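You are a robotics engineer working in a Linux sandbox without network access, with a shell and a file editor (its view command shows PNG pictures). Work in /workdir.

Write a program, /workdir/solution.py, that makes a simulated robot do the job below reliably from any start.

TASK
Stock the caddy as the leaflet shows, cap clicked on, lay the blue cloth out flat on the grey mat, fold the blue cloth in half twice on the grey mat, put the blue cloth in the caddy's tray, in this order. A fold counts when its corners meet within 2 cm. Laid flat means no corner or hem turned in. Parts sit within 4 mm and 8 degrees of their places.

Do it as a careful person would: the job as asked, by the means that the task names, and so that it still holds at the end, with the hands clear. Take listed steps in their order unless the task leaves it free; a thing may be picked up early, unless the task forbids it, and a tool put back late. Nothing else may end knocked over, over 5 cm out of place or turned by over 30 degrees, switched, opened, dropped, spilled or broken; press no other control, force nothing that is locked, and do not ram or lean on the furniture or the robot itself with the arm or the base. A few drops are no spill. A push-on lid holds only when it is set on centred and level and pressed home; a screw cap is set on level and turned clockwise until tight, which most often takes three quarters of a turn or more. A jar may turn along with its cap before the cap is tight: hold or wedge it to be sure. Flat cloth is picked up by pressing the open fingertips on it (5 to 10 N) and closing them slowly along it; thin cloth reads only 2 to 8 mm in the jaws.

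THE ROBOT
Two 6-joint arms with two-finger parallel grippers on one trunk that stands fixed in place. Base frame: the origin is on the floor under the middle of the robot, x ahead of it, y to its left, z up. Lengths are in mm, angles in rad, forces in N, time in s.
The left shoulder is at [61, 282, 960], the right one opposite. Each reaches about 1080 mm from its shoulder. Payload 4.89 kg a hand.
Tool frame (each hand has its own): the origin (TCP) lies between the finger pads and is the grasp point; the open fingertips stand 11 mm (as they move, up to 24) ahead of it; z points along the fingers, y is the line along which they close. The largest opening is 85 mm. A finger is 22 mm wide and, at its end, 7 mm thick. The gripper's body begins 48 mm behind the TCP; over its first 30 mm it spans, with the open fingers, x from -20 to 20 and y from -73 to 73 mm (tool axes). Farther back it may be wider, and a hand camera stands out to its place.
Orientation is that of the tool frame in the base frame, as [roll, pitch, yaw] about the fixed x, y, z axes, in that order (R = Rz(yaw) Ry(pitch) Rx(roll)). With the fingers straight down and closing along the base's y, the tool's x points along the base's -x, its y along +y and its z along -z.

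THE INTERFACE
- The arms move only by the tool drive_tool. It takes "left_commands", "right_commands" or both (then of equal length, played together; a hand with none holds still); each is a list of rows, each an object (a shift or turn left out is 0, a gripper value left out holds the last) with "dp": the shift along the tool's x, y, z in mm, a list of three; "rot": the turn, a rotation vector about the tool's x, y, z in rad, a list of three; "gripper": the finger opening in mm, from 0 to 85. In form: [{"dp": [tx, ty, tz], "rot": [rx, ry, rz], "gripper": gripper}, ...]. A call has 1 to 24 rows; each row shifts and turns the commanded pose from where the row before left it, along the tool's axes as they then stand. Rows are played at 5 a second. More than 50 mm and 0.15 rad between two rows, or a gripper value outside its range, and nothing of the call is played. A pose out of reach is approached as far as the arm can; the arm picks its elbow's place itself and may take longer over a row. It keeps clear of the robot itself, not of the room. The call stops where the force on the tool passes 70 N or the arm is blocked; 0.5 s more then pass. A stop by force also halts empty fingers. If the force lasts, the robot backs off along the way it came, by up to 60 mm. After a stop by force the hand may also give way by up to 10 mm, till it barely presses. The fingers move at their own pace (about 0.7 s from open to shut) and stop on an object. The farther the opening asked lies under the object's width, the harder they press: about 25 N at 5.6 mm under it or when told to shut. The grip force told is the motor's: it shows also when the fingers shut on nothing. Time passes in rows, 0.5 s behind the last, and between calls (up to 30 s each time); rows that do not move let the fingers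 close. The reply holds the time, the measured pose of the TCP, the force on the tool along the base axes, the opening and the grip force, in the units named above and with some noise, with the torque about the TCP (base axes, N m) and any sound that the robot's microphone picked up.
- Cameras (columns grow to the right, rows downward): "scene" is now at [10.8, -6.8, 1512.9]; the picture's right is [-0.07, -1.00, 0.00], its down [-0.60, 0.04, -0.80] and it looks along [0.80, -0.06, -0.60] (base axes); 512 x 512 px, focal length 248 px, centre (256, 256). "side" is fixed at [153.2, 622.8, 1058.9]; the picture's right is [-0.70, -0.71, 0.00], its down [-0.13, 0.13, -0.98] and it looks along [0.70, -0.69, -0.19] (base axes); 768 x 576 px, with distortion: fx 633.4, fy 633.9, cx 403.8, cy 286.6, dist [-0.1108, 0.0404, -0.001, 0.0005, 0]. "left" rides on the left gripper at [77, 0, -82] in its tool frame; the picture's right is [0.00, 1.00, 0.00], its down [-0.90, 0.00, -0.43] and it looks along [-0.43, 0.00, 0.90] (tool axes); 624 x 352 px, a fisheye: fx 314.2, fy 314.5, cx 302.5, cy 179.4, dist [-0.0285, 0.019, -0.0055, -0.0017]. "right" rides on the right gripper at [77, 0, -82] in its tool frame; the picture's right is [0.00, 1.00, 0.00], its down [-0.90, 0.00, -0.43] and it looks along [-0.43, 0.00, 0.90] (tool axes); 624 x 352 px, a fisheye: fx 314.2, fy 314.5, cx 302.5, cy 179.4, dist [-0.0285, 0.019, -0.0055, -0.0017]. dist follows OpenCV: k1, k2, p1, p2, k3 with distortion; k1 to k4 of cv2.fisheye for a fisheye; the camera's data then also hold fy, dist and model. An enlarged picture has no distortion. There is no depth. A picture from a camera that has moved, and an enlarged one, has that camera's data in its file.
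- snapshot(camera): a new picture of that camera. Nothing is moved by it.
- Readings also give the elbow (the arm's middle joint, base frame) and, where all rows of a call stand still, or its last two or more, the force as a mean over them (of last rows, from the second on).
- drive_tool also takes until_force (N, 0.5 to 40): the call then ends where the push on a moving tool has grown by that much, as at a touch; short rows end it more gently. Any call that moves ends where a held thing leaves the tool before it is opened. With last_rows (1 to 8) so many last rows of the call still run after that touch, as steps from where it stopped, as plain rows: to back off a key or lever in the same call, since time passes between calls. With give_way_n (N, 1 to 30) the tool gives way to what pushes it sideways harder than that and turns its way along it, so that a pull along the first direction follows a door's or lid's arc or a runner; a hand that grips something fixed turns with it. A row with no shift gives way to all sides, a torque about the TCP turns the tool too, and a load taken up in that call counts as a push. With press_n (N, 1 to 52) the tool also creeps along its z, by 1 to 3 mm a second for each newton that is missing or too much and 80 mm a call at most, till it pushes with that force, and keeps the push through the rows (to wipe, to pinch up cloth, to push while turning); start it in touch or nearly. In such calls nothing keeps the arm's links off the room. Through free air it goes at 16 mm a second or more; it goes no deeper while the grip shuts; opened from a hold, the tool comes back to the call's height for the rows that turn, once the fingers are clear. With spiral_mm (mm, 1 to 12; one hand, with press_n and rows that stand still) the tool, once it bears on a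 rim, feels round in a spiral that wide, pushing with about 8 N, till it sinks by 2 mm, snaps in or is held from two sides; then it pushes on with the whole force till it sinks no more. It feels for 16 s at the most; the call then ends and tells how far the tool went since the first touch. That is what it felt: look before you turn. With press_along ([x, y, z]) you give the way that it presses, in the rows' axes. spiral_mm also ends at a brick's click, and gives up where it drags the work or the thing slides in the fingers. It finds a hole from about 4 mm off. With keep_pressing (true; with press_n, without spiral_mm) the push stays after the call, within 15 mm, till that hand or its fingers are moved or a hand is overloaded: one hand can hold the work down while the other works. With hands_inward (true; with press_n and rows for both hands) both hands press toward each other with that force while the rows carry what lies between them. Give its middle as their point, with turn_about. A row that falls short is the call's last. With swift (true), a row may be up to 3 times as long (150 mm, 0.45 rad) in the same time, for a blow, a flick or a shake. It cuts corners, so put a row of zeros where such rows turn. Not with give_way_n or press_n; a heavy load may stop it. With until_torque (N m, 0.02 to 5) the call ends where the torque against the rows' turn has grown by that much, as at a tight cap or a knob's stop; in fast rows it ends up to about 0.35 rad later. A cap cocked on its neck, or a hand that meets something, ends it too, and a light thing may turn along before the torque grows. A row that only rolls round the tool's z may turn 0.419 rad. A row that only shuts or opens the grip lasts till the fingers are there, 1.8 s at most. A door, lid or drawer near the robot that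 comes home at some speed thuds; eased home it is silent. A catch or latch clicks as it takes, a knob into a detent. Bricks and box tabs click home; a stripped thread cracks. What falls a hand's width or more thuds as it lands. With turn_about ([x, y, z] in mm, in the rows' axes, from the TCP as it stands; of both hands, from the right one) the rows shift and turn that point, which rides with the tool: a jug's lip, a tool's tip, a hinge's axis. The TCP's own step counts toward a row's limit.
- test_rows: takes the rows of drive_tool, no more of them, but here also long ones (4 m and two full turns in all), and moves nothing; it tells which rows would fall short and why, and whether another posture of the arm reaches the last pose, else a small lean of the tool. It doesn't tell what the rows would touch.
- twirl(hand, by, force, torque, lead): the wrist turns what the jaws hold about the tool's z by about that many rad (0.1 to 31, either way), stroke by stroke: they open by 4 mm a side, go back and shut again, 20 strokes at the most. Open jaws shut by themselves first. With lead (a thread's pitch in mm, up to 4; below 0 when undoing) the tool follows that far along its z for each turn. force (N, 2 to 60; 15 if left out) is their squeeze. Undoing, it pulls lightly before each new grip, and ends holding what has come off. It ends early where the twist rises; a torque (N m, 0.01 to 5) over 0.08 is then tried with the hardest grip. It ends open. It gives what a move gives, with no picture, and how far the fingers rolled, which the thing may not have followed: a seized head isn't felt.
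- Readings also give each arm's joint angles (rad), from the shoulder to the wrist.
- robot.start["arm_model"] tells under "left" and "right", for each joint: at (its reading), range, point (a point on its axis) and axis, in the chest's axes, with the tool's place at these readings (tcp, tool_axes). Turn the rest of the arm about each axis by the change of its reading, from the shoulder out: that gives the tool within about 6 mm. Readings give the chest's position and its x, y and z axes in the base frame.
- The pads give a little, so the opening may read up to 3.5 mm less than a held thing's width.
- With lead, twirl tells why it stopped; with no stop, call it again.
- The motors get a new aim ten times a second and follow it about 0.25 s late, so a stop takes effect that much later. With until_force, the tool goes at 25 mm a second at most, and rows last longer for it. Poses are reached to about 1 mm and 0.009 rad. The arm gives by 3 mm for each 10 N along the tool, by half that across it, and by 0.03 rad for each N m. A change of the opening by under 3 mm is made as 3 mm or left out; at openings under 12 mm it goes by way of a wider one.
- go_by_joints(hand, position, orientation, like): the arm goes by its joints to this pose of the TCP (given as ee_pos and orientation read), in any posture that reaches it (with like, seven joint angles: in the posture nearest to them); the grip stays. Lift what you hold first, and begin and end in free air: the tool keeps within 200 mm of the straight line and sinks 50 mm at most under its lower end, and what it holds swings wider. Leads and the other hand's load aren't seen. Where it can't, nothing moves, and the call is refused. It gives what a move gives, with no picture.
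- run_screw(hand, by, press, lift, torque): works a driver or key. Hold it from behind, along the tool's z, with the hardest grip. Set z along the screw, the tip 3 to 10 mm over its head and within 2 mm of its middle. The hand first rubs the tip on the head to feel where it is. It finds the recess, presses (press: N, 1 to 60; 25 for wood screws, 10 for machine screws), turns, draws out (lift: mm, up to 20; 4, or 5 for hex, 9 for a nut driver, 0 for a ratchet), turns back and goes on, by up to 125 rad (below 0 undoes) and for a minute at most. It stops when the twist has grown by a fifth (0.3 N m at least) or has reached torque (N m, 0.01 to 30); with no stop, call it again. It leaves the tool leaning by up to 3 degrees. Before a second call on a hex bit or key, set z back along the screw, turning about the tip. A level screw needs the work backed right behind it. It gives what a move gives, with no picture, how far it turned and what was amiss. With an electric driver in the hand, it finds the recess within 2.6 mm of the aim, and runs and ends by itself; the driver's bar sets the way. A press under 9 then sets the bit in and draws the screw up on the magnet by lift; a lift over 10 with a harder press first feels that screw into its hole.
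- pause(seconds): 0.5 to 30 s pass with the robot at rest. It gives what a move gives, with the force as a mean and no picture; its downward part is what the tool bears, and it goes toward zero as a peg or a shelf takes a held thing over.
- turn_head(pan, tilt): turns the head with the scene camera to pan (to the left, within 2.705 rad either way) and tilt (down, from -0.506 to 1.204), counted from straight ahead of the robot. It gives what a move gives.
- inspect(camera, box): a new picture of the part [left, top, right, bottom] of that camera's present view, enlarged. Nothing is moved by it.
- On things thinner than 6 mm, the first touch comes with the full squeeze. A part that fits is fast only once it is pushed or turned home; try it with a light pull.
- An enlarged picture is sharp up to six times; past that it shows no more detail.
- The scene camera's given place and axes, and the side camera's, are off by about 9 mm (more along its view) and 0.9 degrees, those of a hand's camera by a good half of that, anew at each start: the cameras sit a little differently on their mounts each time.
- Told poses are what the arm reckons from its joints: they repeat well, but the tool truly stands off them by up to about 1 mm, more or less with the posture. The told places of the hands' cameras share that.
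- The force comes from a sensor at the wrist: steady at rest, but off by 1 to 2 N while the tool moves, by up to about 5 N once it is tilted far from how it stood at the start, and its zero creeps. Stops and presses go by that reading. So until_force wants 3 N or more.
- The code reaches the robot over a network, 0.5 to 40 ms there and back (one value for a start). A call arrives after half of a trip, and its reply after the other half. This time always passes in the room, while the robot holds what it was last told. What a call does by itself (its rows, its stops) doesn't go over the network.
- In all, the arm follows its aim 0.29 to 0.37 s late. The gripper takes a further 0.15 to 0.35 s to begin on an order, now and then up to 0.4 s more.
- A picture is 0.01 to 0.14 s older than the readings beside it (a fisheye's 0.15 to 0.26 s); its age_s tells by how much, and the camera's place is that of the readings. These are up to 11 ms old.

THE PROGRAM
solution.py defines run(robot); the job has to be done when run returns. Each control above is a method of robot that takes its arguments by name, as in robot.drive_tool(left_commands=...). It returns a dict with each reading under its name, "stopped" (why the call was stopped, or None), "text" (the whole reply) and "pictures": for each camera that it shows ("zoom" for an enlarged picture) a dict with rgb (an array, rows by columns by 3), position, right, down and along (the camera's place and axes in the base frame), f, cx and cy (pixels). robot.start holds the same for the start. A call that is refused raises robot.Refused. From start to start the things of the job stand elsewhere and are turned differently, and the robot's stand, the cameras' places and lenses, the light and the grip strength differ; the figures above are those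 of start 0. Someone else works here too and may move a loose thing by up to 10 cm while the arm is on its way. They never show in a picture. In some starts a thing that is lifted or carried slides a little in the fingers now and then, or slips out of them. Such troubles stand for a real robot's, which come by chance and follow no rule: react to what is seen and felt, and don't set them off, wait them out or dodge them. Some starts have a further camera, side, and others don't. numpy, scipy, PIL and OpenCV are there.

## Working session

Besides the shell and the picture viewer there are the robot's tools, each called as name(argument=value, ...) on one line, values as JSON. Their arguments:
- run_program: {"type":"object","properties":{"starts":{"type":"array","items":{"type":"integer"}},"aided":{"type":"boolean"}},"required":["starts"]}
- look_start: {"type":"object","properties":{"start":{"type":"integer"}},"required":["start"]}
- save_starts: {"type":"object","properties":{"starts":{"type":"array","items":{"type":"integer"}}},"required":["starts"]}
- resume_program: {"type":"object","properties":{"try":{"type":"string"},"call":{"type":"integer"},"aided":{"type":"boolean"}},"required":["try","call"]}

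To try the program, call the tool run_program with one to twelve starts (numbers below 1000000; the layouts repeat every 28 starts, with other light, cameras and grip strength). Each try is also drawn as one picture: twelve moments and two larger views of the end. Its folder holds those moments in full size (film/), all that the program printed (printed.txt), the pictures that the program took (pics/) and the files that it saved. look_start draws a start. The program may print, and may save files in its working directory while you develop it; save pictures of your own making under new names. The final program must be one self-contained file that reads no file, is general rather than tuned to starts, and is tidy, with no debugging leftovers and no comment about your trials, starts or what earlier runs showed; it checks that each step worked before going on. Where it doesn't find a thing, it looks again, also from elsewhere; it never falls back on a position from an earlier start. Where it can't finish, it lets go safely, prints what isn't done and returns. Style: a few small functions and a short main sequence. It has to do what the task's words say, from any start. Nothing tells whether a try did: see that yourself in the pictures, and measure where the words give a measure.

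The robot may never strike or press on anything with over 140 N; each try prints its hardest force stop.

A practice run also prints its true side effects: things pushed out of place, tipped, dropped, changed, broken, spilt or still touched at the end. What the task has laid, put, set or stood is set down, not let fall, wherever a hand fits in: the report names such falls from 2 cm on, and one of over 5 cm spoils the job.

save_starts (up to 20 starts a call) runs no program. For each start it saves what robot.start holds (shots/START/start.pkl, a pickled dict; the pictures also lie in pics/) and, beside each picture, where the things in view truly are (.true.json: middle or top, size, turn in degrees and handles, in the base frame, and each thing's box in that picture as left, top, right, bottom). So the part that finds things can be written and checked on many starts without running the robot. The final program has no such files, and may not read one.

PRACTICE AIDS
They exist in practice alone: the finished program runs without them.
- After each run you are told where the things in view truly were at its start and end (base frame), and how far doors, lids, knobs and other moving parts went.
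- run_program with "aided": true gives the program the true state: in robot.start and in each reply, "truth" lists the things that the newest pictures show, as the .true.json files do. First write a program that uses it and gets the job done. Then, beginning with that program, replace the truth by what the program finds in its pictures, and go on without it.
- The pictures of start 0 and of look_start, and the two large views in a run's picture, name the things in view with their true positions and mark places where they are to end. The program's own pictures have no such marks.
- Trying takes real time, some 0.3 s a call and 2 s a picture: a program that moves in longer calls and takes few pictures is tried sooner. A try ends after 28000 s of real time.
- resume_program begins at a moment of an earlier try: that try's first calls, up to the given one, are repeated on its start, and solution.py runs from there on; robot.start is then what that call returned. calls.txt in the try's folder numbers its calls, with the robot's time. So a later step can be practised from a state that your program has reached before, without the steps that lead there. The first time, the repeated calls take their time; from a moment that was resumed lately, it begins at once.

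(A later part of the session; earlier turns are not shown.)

```bash
cd /workdir; ls; ls runs | tail -15; wc -l src/*; cat /tmp/m4.py
```

```text
dev
pics
runs
shots
solution.py
src
start0
view
047_start24
047_start5
047_start8
048_start1
048_start10
048_start12
048_start13
048_start15
048_start16
048_start17
048_start21
048_start23
048_start24
048_start5
048_start8
   10 src/00_head.py
  106 src/10_geometry.py
  148 src/20_rig.py
   96 src/30_calib.py
  169 src/40_parts.py
   60 src/45_caddy.py
  173 src/50_room.py
  294 src/60_stock.py
  105 src/70_seecloth.py
  151 src/75_cloth.py
  164 src/78_flat.py
  117 src/80_fold.py
 1593 total
V = {"rounds": 8, "inset": 24, "lean": 0.5, "in": 12, "reach": 130, "uneven": 15, "share": 0.33}
def cloth_job(rig, room):
    fold_once(rig, room, lay_flat(rig, room))
    quad = folded_to(rig, room, CLOTH_SIDE, CLOTH_SIDE / 2)
    if quad is None: return
    fold_again(rig, room, quad)
    quad = folded_to(rig, room, CLOTH_SIDE / 2, CLOTH_SIDE / 2)
    if quad is None: return
    put_in_tray(rig, room, quad)
    outline = see_cloth(rig, room); quad, strays = quad_of(outline)
    trace("tray", sides_of(quad), strays)
    print("done", rig.reading["time_s"])
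def run(robot):
    rig = Rig(Spy(robot))
    k = int(round(abs(robot.start["left_ee_pos"][0]) * 10))
    V.update(({"reach": 138, "in": 12}, {"reach": 130, "in": 24})[k % 2]); V["share"] = (0.36, 0.27)[k // 2 % 2]
    try:
        room = get_bearings(rig)
        trace("table", rig.mounts["scene"].round(5).tolist(), rig.mounts["left"].round(5).tolist(), rig.mounts["right"].round(5).tolist())
        trace("gains", {k: np.round(v, 3).tolist() for k, v in rig.gains.items()})
        trace("flat variant", V)
        survey_caddy(rig, room)
        room.cloth = room.mat.centre + [-50, 300, 0]
        cloth_job(rig, room)
    except Trouble as e:
        print("trouble", e)
```

```bash
cd /workdir; cat src/70_seecloth* src/75_cloth*
```

```text
# ---------------------------------------------------------------- seeing the cloth

CLOTH_SIDE = 295.0
Corner = namedtuple("Corner", "p inward angle index")


def cloth_outline(view, centre, reach):
    """The cloth's outline on the table, counterclockwise, as points 2 mm apart; None if it doesn't show."""
    points = grid(centre + UP * 2, reach, 1.0)
    mask = ~opened(~largest(opened(painted("blue", view.sample(points)) > 0.5, 3)), 7)
    if mask.sum() < 400:
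        return None
    ring = max(cv2.findContours(mask.astype(np.uint8), cv2.RETR_EXTERNAL, cv2.CHAIN_APPROX_NONE)[0], key=len)[:, 0]
    ring = ndimage.gaussian_filter1d(points[ring[:, 1], ring[:, 0]], 1.5, axis=0, mode="wrap") - UP * 2
    ring = ring[::1 if area_of(ring) > 0 else -1]
    run = np.r_[0, np.cumsum(np.linalg.norm(np.diff(ring, axis=0), axis=1))]
    return np.column_stack([np.interp(np.arange(0, run[-1], 2.0), run, values) for values in ring.T])


def cloth_along(view, centre, direction, half):
    """How much of a strip through a point is cloth, for each mm along a direction."""
    points = centre + UP * 2 + grid(0 * UP, half, 1.0) @ turn(UP * angle_of(direction)).T
    return np.mean(painted("blue", view.sample(points)) > 0.5, 1)


def edge_in(view, edge, inward):
    """Where a close view shows the cloth's edge next to a point; None if it is not there."""
    cloth = cloth_along(view, edge, inward, (20, 8))
    trace("pinch edge", edge[:2], 20.5 - cloth.sum())
    return edge + inward * (20.5 - cloth.sum()) if cloth[0] < 0.5 < cloth[-1] else None


def area_of(outline):
    return np.cross(outline, np.roll(outline, -1, 0))[:, 2].sum() / 2


def corners_of(outline, widest=2.2, arm=14):
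    """The places where an outline turns sharply outward."""
    before, after = (unit(np.roll(outline, k, 0) - outline + 1e-9) for k in (arm, -arm))
    angles = np.arctan2(np.cross(after, before)[:, 2], np.sum(after * before, 1)) % (2 * np.pi)
    sharp = (angles == ndimage.minimum_filter1d(angles, 2 * arm + 1, mode="wrap")) & (angles < widest)
    return [Corner(outline[i], unit(before[i] + after[i]), angles[i], i) for i in np.flatnonzero(sharp)]


def see_cloth(rig, room, hands=HANDS):
    """The cloth's whole outline, seen from the head with the free hands out of the way."""
    def look_at(centre):
        rest(rig, *hands)
        outline = cloth_outline(rig.look("scene", at=grid(centre, 270, 270)), centre, 270)
        if outline is not None:
            room.cloth = at_height((outline.min(0) + outline.max(0)) / 2, room.level)
        return outline if outline is not None and abs(outline - centre).max() < 262 else None

    for _ in range(2):
        outline = look_at(room.cloth)
        if outline is not None:
            return outline
    for view, patch, reach in sightings(rig, room, room.cloth):
        outline = cloth_outline(view, patch, reach)
        if outline is not None:
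            look_at(outline.mean(0))
            outline = look_at(room.cloth)
        if outline is not None:
            return outline
    raise Trouble("the cloth is not found")


def free_hems(outline, corner):
    """The whole hems that an outline shows next to a point, the likeliest first; each is a corner for either hand."""
    hems = []
    corners = corners_of(outline, 2.45) if corner is not None else []
    for a in corners:
        for b in corners:
            length, off = np.linalg.norm(b.p - a.p), min(np.linalg.norm(c.p - corner) for c in (a, b))
            if 0.75 < length / CLOTH_SIDE < 1.08 and off < 45:
                between_them = np.roll(outline, -a.index, 0)[:(b.index - a.index) % len(outline)]
                bulge = np.cross(between_them - a.p, unit(b.p - a.p))[:, 2]
                fault = max(bulge.max(), -0.5 * bulge.min()) + 0.3 * abs(length - CLOTH_SIDE) + \
                    25 * (abs(a.angle - np.pi / 2) + abs(b.angle - np.pi / 2))
                trace("hem", a.p[:2], b.p[:2], length, a.angle, b.angle, bulge.min(), bulge.max(), fault)
                hems.append((fault, {"right": a, "left": b}))
    return [hem for fault, hem in sorted(hems, key=lambda hem: hem[0]) if fault < 75]


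def quad_of(outline):
    """The four-sided figure that fits an outline: its corners, counterclockwise, and for each
    how far the outline strays from it there."""
    box = cv2.boxPoints(cv2.minAreaRect(outline[:, :2].astype(np.float32)))
    quad = np.array([at_height(p, outline[0, 2]) for p in box])
    quad = quad[::1 if area_of(quad) > 0 else -1]
    for _ in range(2):
        hems = unit(np.roll(quad, -1, 0) - quad)
        depth = np.cross(hems[:, None], outline - quad[:, None])[..., 2]
        nearest = np.argmin(depth, 0)
        lines = [cv2.fitLine(outline[nearest == k, :2].astype(np.float32), cv2.DIST_L1, 0, 0.01, 0.01)[:, 0]
                 if np.sum(nearest == k) > 9 else np.r_[hems[k, :2], quad[k, :2]] for k in range(4)]
        for k, (a, b) in enumerate(zip(np.roll(lines, 1, 0), lines)):
            quad[k, :2] = a[2:] + a[:2] * np.linalg.lstsq(np.c_[a[:2], -b[:2]], b[2:] - a[2:], rcond=None)[0][0]
    distances = np.linalg.norm(outline - quad[:, None], axis=-1)
    strays = [max(distances[k].min(), abs(depth.min(0))[np.argmin(distances, 0) == k].max(initial=0)) for k in range(4)]
    return quad, np.array(strays)


def sides_of(quad):
    return np.linalg.norm(np.roll(quad, -1, 0) - quad, axis=1)
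# ---------------------------------------------------------------- handling the cloth

# A pinch is a point for the fingertips, a yaw and a sway (the level direction and angle by which the fingers
# are swung). The cloth's ridge between the jaws runs along heading(yaw).
Pinch = namedtuple("Pinch", "p yaw sway", defaults=[0 * UP])
OUTWARD = {hand: -SIDE[hand] * np.pi / 2 for hand in HANDS}     # yaws of hands side by side, with their cameras apart
LAYER = 1.05                                                    # the cloth's thickness


def tips_at(pinch, opening=0, lean=0.0, sway=0 * UP):
    R = turn(np.cross(pinch.sway + sway, UP)) @ facing_down(pinch.yaw, lean)
    return Pose(pinch.p + UP * (abs(R[2, :2]) @ [11, opening / 2 + 7]) - tip_ahead(opening) * R[:, 2], R)


def pinch_pose(room, hand, pinch, opening=30):
    """The hand's pose with its fingertips on the table at a pinch; None if that is out of reach or hemmed in."""
    for lean in sorted(np.linspace(-0.4, 0.4, 9), key=abs):
        pose = tips_at(pinch._replace(p=at_height(pinch.p, room.level_at(pinch.p))), opening, lean)
        if slack(hand, raised(pose, 70)) > 3:
            return pose if abs(pinch.yaw) < 2.65 and clearance(pose, opening, room.balls() + room.walls) > 3 else None
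    return None


def carrying_pose(hand, pinch):
    """The hand's pose with its fingertips at a pinch in the air, leaning outward as far as the reach needs."""
    outward = unit(at_height(pinch.p - [60, 420 * SIDE[hand], 0], 0))
    poses = [tips_at(pinch, sway=lean * outward) for lean in np.arange(0, 1.0, 0.05)]
    return next((pose for pose in poses if slack(hand, pose) > 8), poses[-1])


def tip_of(rig, hand):
    pose = rig.pose(hand)
    return pose.p + tip_ahead(0) * pose.R[:, 2]


def span_of(rig):
    return np.linalg.norm((tip_of(rig, "left") - tip_of(rig, "right"))[:2])


def abreast(middle, angle, span):
    """Pinches for both hands, a span apart on a line turned from the y axis by an angle, their ridges along it."""
    return {hand: Pinch(middle + SIDE[hand] * span / 2 * heading(angle + np.pi / 2), OUTWARD[hand] + angle) for hand in HANDS}


def turned(rig, pinches, middle, swing=0.0, sway=1.0):
    """Pinches as far apart as the hands now are, round a new middle, turned by an angle and with part of their sway."""
    R, half = turn(UP * swing), at_height(tip_of(rig, "left") - tip_of(rig, "right"), 0) / 2
    return {hand: Pinch(middle + SIDE[hand] * R @ half, pinch.yaw + swing, sway * R @ pinch.sway) for hand, pinch in pinches.items()}


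def shift_row(rig, hand, shift, **more):
    return {"dp": (rig.pose(hand).R.T @ shift).tolist(), **more}


def lift(rig, hands, height, step=20):
    """Takes hands straight up, as far as they reach."""
    poses = {hand: raised(rig.pose(hand), height) for hand in hands}
    for hand, pose in poses.items():
        if slack(hand, pose) < 8:
            poses[hand] = carrying_pose(hand, Pinch(tip_of(rig, hand) + UP * height, yaw_of(pose.R)))
    return rig.follow(poses, step=step)


def hover(rig, room, pinches):
    """Brings the hands over their pinches; returns what each hand's camera sees round its pinch, or None."""
    poses = {hand: pinch_pose(room, hand, pinch) for hand, pinch in pinches.items()}
    if None in poses.values():
        return None
    ways = {hand: rig.over(hand, raised(pose, 70), room.level + HOVER) for hand, pose in poses.items()}
    if not rig.follow(*({hand: way[min(k, len(way) - 1)] for hand, way in ways.items()} for k in range(3)), grip=70, step=48):
        return None
    rig.drive({hand: [{}] for hand in pinches})
    return {hand: rig.look(hand, at=grid(pinch.p, 55, 55)) for hand, pinch in pinches.items()}


def touch_down(rig, room, pinches, opening, force):
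    """Sets the fingertips on the cloth at pinches; tells whether they got there."""
    poses = {hand: pinch_pose(room, hand, pinch, opening) for hand, pinch in pinches.items()}
    return (None not in poses.values()
            and rig.follow({hand: raised(pose, 45) for hand, pose in poses.items()}, grip=opening, exact=True)
            and rig.follow({hand: raised(pose, 6) for hand, pose in poses.items()}, step=12)
            and rig.drive({hand: [{}] * 9 for hand in poses}, press_n=force))


def holds_cloth(rig, *hands):
    return all(1.0 < rig.width(hand) < 16 for hand in hands) and "left the tool" not in str(rig.reading["stopped"])


def pinch_up(rig, room, pinches):
    """Presses the open fingertips on the cloth and closes them slowly, a second time where a hand has missed;
    tells whether both hands hold it."""
    hands = list(pinches)
    for opening in (30, 36):
        if not touch_down(rig, room, {hand: pinches[hand] for hand in hands}, opening, 7):
            return False
        rig.drive({hand: [{"gripper": float(g)} for g in (*range(opening - 6, 4, -6), 0, 0)] for hand in hands}, press_n=7)
        rig.drive({hand: [{}] * 6 for hand in hands}, press_n=2)
        trace("pinch", {hand: (rig.width(hand), rig.squeeze(hand)) for hand in hands})
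        firm = 0.93 * max(map(rig.squeeze, HANDS))
        hands = [hand for hand in hands if not holds_cloth(rig, hand) or rig.width(hand) < 1.8 and rig.squeeze(hand) < firm]
        if not hands:
            return True
    return holds_cloth(rig, *HANDS)


def sweep(rig, *stops, step=20, **options):
    """Moves the pinching hands through stops, each a pinch for each hand; tells whether they still hold the cloth."""
    there = rig.follow(*({hand: carrying_pose(hand, pinch) for hand, pinch in stop.items()} for stop in stops),
                       step=step, **options)
    return there and holds_cloth(rig, *stops[0])


def laying_way(room, end, travel, length, brush=None, landing=((1, 18), (14, 4))):
    """The way of a held edge that wipes the hanging hem back, lays the cloth down and drags it on till over an end.
    The hem is wiped over the table's edge, or else brushed along the top for a given way. The edge comes down
    backward, so that the flap outside the jaws is brushed outward."""
    if brush is None:
        back = next(back for back in range(0, 900, 4) if within(room.table, end - travel * back) < -40)
        wipe = (back, length + 15), (back, length - 35)
    else:
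        wipe = (length + brush, length + 10), (length, length - 16)
    return [at_height(end - travel * back, room.level + height) for back, height in (*wipe, (30, 36), (0, 26), *landing)]


def lift_off(rig, room, hands):
    lift(rig, hands, 45, step=15)
    lift(rig, hands, max(5, room.level + HOVER - min(rig.pose(hand).p[2] for hand in hands)), step=30)


def release(rig, room, hands, drag=0 * UP):
    """Opens the hands pressed on the cloth, which smooths out their pinches, drags it taut and takes them up."""
    rig.drive({hand: [{}] * 7 for hand in hands}, press_n=5)
    rig.drive({hand: [shift_row(rig, hand, drag / 9, gripper=opening) for opening in (10, 14, 18, 22, 26, 30, 34, 34, 34)] + [{}] * 2
               for hand in hands}, press_n=5)
    lift_off(rig, room, hands)


def give_up(rig, room, hands):
    """Lets down on the mat whatever of the cloth the hands still hold."""
    holders = [hand for hand in hands if 1.0 < rig.width(hand) < 16]
    trace("pinch", "give up", holders)
    if holders and max(tip_of(rig, hand)[2] for hand in holders) > room.level + 60:
        rest(rig, *(hand for hand in hands if hand not in holders))
        room.cloth = placed(room.mat, (-30, 30, 0))
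        way = laying_way(room, room.cloth - [0, 110, 0], -heading(np.pi / 2), 300, 0)
        offsets = {hand: at_height(tip_of(rig, hand) - np.mean([tip_of(rig, h) for h in holders], 0), 0) for hand in holders}
        sweep(rig, *({hand: Pinch(p + offsets[hand], yaw_of(rig.pose(hand).R), 0.4 * heading(OUTWARD[hand])) for hand in holders}
                     for p in way))
    if holders:
        release(rig, room, holders)
    lift_off(rig, room, [hand for hand in hands if rig.pose(hand).p[2] < room.level + HOVER - 10] or hands)
```

```bash
cd /workdir; cat src/78_flat* src/80_fold*
```

```text
# ---------------------------------------------------------------- laying the cloth flat

def shift_of(view, corner):
    """How far a corner of the cloth lies from where it was seen, by a close view; None if it is no longer there."""
    outline = cloth_outline(view, corner.p, 60)
    if outline is None:
        return None
    near = outline[np.linalg.norm(outline - corner.p, axis=1) < 25]
    depth = (near - corner.p) @ corner.inward
    trace("corner", corner.p[:2], len(near) and near[np.argmin(depth)] - corner.p)
    if not len(near) or depth.min() < -20:
        return None
    return near[depth < depth.min() + 1].mean(0) - corner.p


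def pinch_corners(rig, room, corners, pinches):
    """Pinches the cloth with both hands, if a close look shows that the corners next to them have not moved."""
    views = hover(rig, room, pinches)
    shifts = {hand: views and shift_of(views[hand], corner) for hand, corner in corners.items()}
    if any(shift is None for shift in shifts.values()):
        return False
    return pinch_up(rig, room, {hand: pinch._replace(p=pinch.p + np.clip(shifts.get(hand, 0), -4, 4)) for hand, pinch in pinches.items()})


def hem_grips(outline, reach=130):
    """The outline's tips, the likeliest true corner first, each with two points just inside the edge that runs
    from it: one next to it and one further on."""
    hull, middle = cv2.convexHull(outline[:, :2].astype(np.float32)), outline.mean(0)
    grips = []
    for tip in corners_of(outline, 2.6):
        for way in (1, -1):
            ring = np.roll(outline, -tip.index, 0)[::way]
            far = np.argmax(np.linalg.norm(ring - tip.p, axis=1) > reach)
            if 8 < far < len(ring) - 9:
                points = [tip.p + 30 * tip.inward, ring[far] + V["in"] * np.cross(UP, way * unit(ring[far + 8] - ring[far - 8]))]
                fault = 40 * tip.angle - np.linalg.norm(tip.p - middle) + np.mean([within(hull, p) for p in ring[:far + 8]])
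                grips.append((fault, tip, *points, way))
    return [grip[1:] for grip in sorted(grips, key=lambda grip: grip[0])]


def stretch(rig, most):
    """Draws the hands apart till the cloth is taut between them."""
    way = unit(tip_of(rig, "left") - tip_of(rig, "right")) * (most - span_of(rig)) / 2
    rig.follow({hand: Pose(rig.pose(hand).p + SIDE[hand] * way, rig.pose(hand).R) for hand in HANDS}, step=1.8, until_force=3)
    trace("stretch", span_of(rig), most)
    rig.drive({hand: [shift_row(rig, hand, -1.5 * SIDE[hand] * unit(way))] for hand in HANDS})


def draw_out(rig, pinches, swing, stops, sway):
    """Lifts the pinched cloth, turns it by an angle, stretches it and lays it down along stops, the hands
    keeping a part of their sway; tells whether they still hold it."""
    if not lift(rig, HANDS, 170):
        return False
    start, end = at_height(tip_of(rig, "left") + tip_of(rig, "right"), 2 * stops[0][2]) / 2, stops[0]
    way = [turned(rig, pinches, start + t * (end - start) + 25 * UP, t * swing, 1 + t * (sway - 1)) for t in (0.25, 0.5, 0.75, 1)]
    if not sweep(rig, *way):
        return False
    stretch(rig, CLOTH_SIDE - 28)
    return sweep(rig, *(turned(rig, way[-1], p) for p in stops))


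def open_out(rig, room, outline):
    """Lifts the cloth by a corner and by one of its hems, so that the other hem hangs free, and lays it down with
    that hem to one side. Returns where the corner was laid, or None."""
    for tip, corner, edge, way in hem_grips(outline, V["reach"]):
        left, right = sorted((corner, edge), key=lambda p: -p[1])
        hand, angle = "left" if corner is left else "right", angle_of(left - right) - np.pi / 2
        yaws = {h: np.clip(OUTWARD[h] + angle, -2.6, 2.6) for h in HANDS}
        pinches = {h: Pinch(p, yaws[h], 0.4 * heading(yaws[h])) for h, p in zip(HANDS, (left, right))}
        if all(pinch_pose(room, *item) for item in pinches.items()) and \
                all(np.linalg.norm(tip.p - p) > 45 for p in room.tried):
            break
    else:
        room.tried = []
        return None
    room.tried.append(tip.p)
    if pinch_corners(rig, room, {hand: tip}, pinches):
        final, away = room.mat.angle - SIDE[hand] * 0.12, way * SIDE[hand] < 0
        travel = heading(final) * (1 if away else -1)
        room.cloth = placed(room.mat, (-45, 38, 0))
        stops = laying_way(room, room.cloth + 115 * travel, travel, CLOTH_SIDE - 20, None if away else 50)
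        if draw_out(rig, pinches, final - angle, stops, 1):
            room.tried, laid = [], at_height(tip_of(rig, hand), room.level)
            release(rig, room, HANDS, 26 * travel)
            return laid + 26 * travel + turn(UP * (final - angle)) @ (tip.p - corner)
    return give_up(rig, room, HANDS)


def corner_pinches(hem):
    """Pinches next to a hem's corners, their ridges along it; where one hand stands behind the other, both lean ahead."""
    along = unit(hem["left"].p - hem["right"].p)
    yaws = {hand: OUTWARD[hand] + wrap(angle_of(along) - np.pi / 2) for hand in HANDS}
    return {hand: Pinch(corner.p - 18 * SIDE[hand] * along + V["inset"] * np.cross(UP, along),
                        yaws[hand] if abs(yaws[hand]) < 2.3 else wrap(yaws[hand] + np.pi), V["lean"] * along[0] * along)
            for hand, corner in hem.items()}


def spread(rig, room, hem):
    """Lifts the cloth by the corners of a hem and draws it over the table's edge onto the mat, that hem leading."""
    pinches = corner_pinches(hem)
    if pinch_corners(rig, room, hem, pinches):
        travel, swing = heading(room.mat.angle), wrap(room.mat.angle + np.pi / 2 - angle_of(hem["left"].p - hem["right"].p))
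        room.cloth = placed(room.mat, (-38, 34, 0))
        if draw_out(rig, pinches, swing, laying_way(room, room.cloth + travel * (CLOTH_SIDE / 2 - 48), travel, CLOTH_SIDE - 40), 0):
            return release(rig, room, HANDS, 38 * travel)
    give_up(rig, room, HANDS)


def iron(rig, room, corner, inward):
    """Smooths a corner: one fingertip holds the cloth down while the other slides out over the corner."""
    hand = "left" if corner[1] > room.cloth[1] else "right"
    pinch = Pinch(corner + 58 * inward, wrap(angle_of(inward) + np.pi / 2, np.pi))
    trace("iron", hand, corner[:2])
    rest(rig, *(other for other in HANDS if other != hand))
    views = hover(rig, room, {hand: pinch})
    if views and cloth_along(views[hand], pinch.p, inward, (12, 10)).min() > 0.9 and touch_down(rig, room, {hand: pinch}, 0, 4):
        openings = np.arange(0, 66, 6.0)
        rig.drive({hand: [shift_row(rig, hand, (a - b) / 2 * inward + (tip_ahead(b) - tip_ahead(a)) * UP, gripper=b)
                          for a, b in zip(openings, openings[1:])] + [{}] * 2}, press_n=4)
    lift_off(rig, room, [hand])


def on_mat(room, points, margin=3):
    return abs((points - room.mat.centre) @ turn(UP * room.mat.angle))[:, :2].max() < MAT_SIDE / 2 - margin


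def open_hems(outline, quad, strays):
    """The hems of a cloth that lies open, the one with the neatest corners first; of equal ones, a side hem."""
    corners = []
    for p in quad:
        inward = unit(quad.mean(0) - p)
        depth = (outline - p) @ inward
        corners.append(Corner(outline[depth < depth.min() + 1].mean(0), inward, np.pi / 2, np.argmin(depth)))
    faults = np.maximum(strays, 5) + np.roll(np.maximum(strays, 5), -1) + 3 * unit(np.roll(quad, -1, 0) - quad)[:, 1]
    return [{"right": corners[k], "left": corners[(k + 1) % 4]} for k in np.argsort(faults)]


def within_reach(room, hem):
    return (unit(hem["left"].p - hem["right"].p)[1] > -0.35
            and all(pinch_pose(room, *item) for item in corner_pinches(hem).items()))


def lay_flat(rig, room):
    """Works on the cloth till it lies open and square on the mat, with no corner turned in; returns its corners."""
    laid, ironed = None, False
    for _ in range(V.get("rounds", 14)):
        outline = see_cloth(rig, room)
        quad, strays = quad_of(outline)
        area, short = area_of(outline) / CLOTH_SIDE ** 2, sides_of(quad) < 0.965 * CLOTH_SIDE
        trace("state", area, sides_of(quad), strays)
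        squared = abs(wrap(angle_of(quad[1] - quad[0]) - room.mat.angle, np.pi / 2)) < 0.2
        faulty = (strays > 7) | (short | np.roll(short, 1)) & (quad[:, 0] > quad[:, 0].mean())
        if area > 0.92 and squared and on_mat(room, quad) and strays.max() < 18:
            if not faulty.any() and not short.any():
                return quad
            if faulty.any() and not ironed:
                for corner in quad[faulty]:
                    iron(rig, room, corner, unit(quad.mean(0) - corner))
                ironed = True
                continue
        hems = open_hems(outline, quad, strays + 6 * faulty) if area > 0.8 else free_hems(outline, laid)
        hem = next((hem for hem in hems if within_reach(room, hem)), None)
        laid, ironed = spread(rig, room, hem) if hem else open_out(rig, room, outline), False
    raise Trouble("the cloth doesn't lie flat")
# ---------------------------------------------------------------- folding the cloth

def middles_of(quad, direction):
    """The middles of a four-sided figure's sides, counterclockwise from the one farthest in a direction."""
    middles = (quad + np.roll(quad, -1, 0)) / 2
    return np.roll(middles, -np.argmax(middles @ heading(direction)), 0)


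def slip_off(rig, room, hands, travel, lip):
    """Lets go of a crease: the jaws open ahead, and the rear finger brushes the pinched lip over."""
    shifts = [3 * travel, 6 * travel, 0 * UP, 0 * UP] + [lip / 3 * travel + dz * UP for dz in (0, 2, 6)]
    rig.drive({hand: [shift_row(rig, hand, shift, gripper=26 if k else 14) for k, shift in enumerate(shifts)] for hand in hands})
    lift_off(rig, room, hands)


def pinch_middle(rig, room, quad):
    """Pinches the cloth in the middle of both side hems, once more where the halves turn out unequal;
    tells whether both hands hold it."""
    far, left, near, right = middles_of(quad, room.mat.angle)
    ahead, across = unit(far - near), unit(left - right)
    views = hover(rig, room, abreast((left + right) / 2, angle_of(across) - np.pi / 2, np.linalg.norm(left - right) - 32)) or {}
    pinches = {}
    for hand, middle in zip(views, (left, right)):
        edge = edge_in(views[hand], middle, -SIDE[hand] * across)
        if edge is None:
            return False
        slack_beyond = max(0, CLOTH_SIDE - 2 * np.linalg.norm(quad - middle, axis=1).min())
        pinches[hand] = Pinch(edge - 16 * SIDE[hand] * across + 0.4 * slack_beyond * ahead, angle_of(-SIDE[hand] * across))
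    if not (pinches and pinch_up(rig, room, pinches)):
        return False
    for hand, pinch in pinches.items():
        for _ in range(2):
            at = at_height(tip_of(rig, hand), room.level)
            cloth = cloth_along(rig.look(hand), at + 10 * heading(pinch.yaw), ahead, (175, 15))
            uneven = cloth[-75:].sum() - cloth[:75].sum()
            trace("pinch uneven", hand, at[:2], cloth[:75].sum() + 100, cloth[-75:].sum() + 100, uneven)
            if abs(uneven) < V["uneven"]:
                break
            release(rig, room, [hand])
            if not pinch_up(rig, room, {hand: pinch._replace(p=at + 12 * np.sign(uneven) * ahead)}):
                return False
    return True


def fold_once(rig, room, quad):
    """Lifts the middle line till the halves hang, and lays them down with the crease leading."""
    if pinch_middle(rig, room, quad):
        span, travel, length = span_of(rig), heading(room.mat.angle), CLOTH_SIDE / 2 - 15
        room.cloth = placed(room.mat, (-95, 10, 0))
        way = laying_way(room, room.cloth + travel * (length - CLOTH_SIDE / 4), travel, length, landing=[(-6, 9)])
        if lift(rig, HANDS, length + 20, step=12) and sweep(rig, *(abreast(p, room.mat.angle, span) for p in way), step=12):
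            return slip_off(rig, room, HANDS, travel, 15)
    give_up(rig, room, HANDS)


def pinch_edge(rig, room, hand, edge, inward, layers):
    """Takes up the layers at an edge of the cloth: one finger holds them down while the other, tilted down to the
    mat, pushes the edge to it. Tells whether the hand holds cloth."""
    gather, opening = 29, 38
    pinch = Pinch(edge + (gather - opening / 2) * inward, angle_of(inward) - np.pi / 2, layers * LAYER / (gather + 7) * inward)
    views = hover(rig, room, {hand: pinch})
    seen = views and edge_in(views[hand], edge, inward)
    if seen is None or not touch_down(rig, room, {hand: pinch._replace(p=pinch.p + seen - edge)}, opening, 10):
        return False
    rig.drive({hand: [row for g in np.linspace(opening, 0, 8)[1:-1]
                      for row in ({"gripper": float(g)}, shift_row(rig, hand, inward * opening / 14))]}, press_n=10)
    rig.drive({hand: [{"gripper": 0}] + [{}] * 5}, press_n=2)
    trace("pinch", hand, rig.width(hand), rig.squeeze(hand))
    return holds_cloth(rig, hand)


def fold_again(rig, room, quad):
    """Takes the strip by its right end, near the loose hems, and turns that half over like a page."""
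    start, crease, end, loose = middles_of(quad, room.mat.angle - np.pi / 2)
    start, end = (p + (0.5 - V["share"]) * (loose - crease) for p in (start, end))
    travel = unit(end - start)

    def arc(*shares):
        return [{"left": Pinch(start + 27 * travel + t * (end - start - 52 * travel) + UP * (100 * np.sin(np.pi * t) + 7 * t),
                               angle_of(travel) - np.pi / 2, -0.5 * t * travel)} for t in shares]
    for layers in (2, 2.5, 2):
        if not (pinch_edge(rig, room, "left", start, travel, layers) and sweep(rig, *arc(0.1, 0.2), step=10, exact=True)):
            break
        left_behind = cloth_along(rig.look("left"), start + 8 * travel, travel, (4, 14)).mean()
        trace("pinch left", left_behind)
        if left_behind < 0.5:
            room.cloth = end - travel * 50
            if not sweep(rig, *arc(*np.linspace(0.3, 1, 8)), step=13):
                break
            rig.grip(["left"], 16)
            there = rig.pose("left")
            rig.move("left", *(Pose(there.p + ahead * travel + up * UP, there.R) for ahead, up in ((25, 10), (40, 50))), step=8)
            return lift_off(rig, room, ["left"])
        sweep(rig, *arc(0.1, 0.01), step=10)
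        release(rig, room, ["left"], -14 * travel)
    give_up(rig, room, ["left"])


def folded_to(rig, room, length, width):
    """The cloth's corners if it lies on the mat as a neat rectangle of this size, else None."""
    outline = see_cloth(rig, room)
    quad, strays = quad_of(outline)
    sides = np.sort(sides_of(quad))
    trace("gaps", area_of(outline) / length / width, sides_of(quad), strays)
    neat = abs(sides - [width, width, length, length]).max() < 24 and strays.max() < 20
    return quad if neat and on_mat(room, quad) else None


def put_in_tray(rig, room, quad):
    """Draws the packet by its crease over the tray's wall, so that its loose hems always trail."""
    edge, _, back, _ = middles_of(quad, room.mat.angle - np.pi / 2)
    if pinch_edge(rig, room, "right", edge, unit(back - edge), 4):
        way = [Pinch(placed(room.caddy, (-5, y, z)), room.caddy.angle) for y, z in ((170, 55), (60, 60), (-20, 40), (-52, FLOOR + 9))]
        if lift(rig, ["right"], 35, step=10) and sweep(rig, *({"right": pinch} for pinch in way), step=10):
            room.cloth = room.caddy.centre
            return slip_off(rig, room, ["right"], heading(room.caddy.angle - np.pi / 2), 14)
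    give_up(rig, room, ["right"])
```

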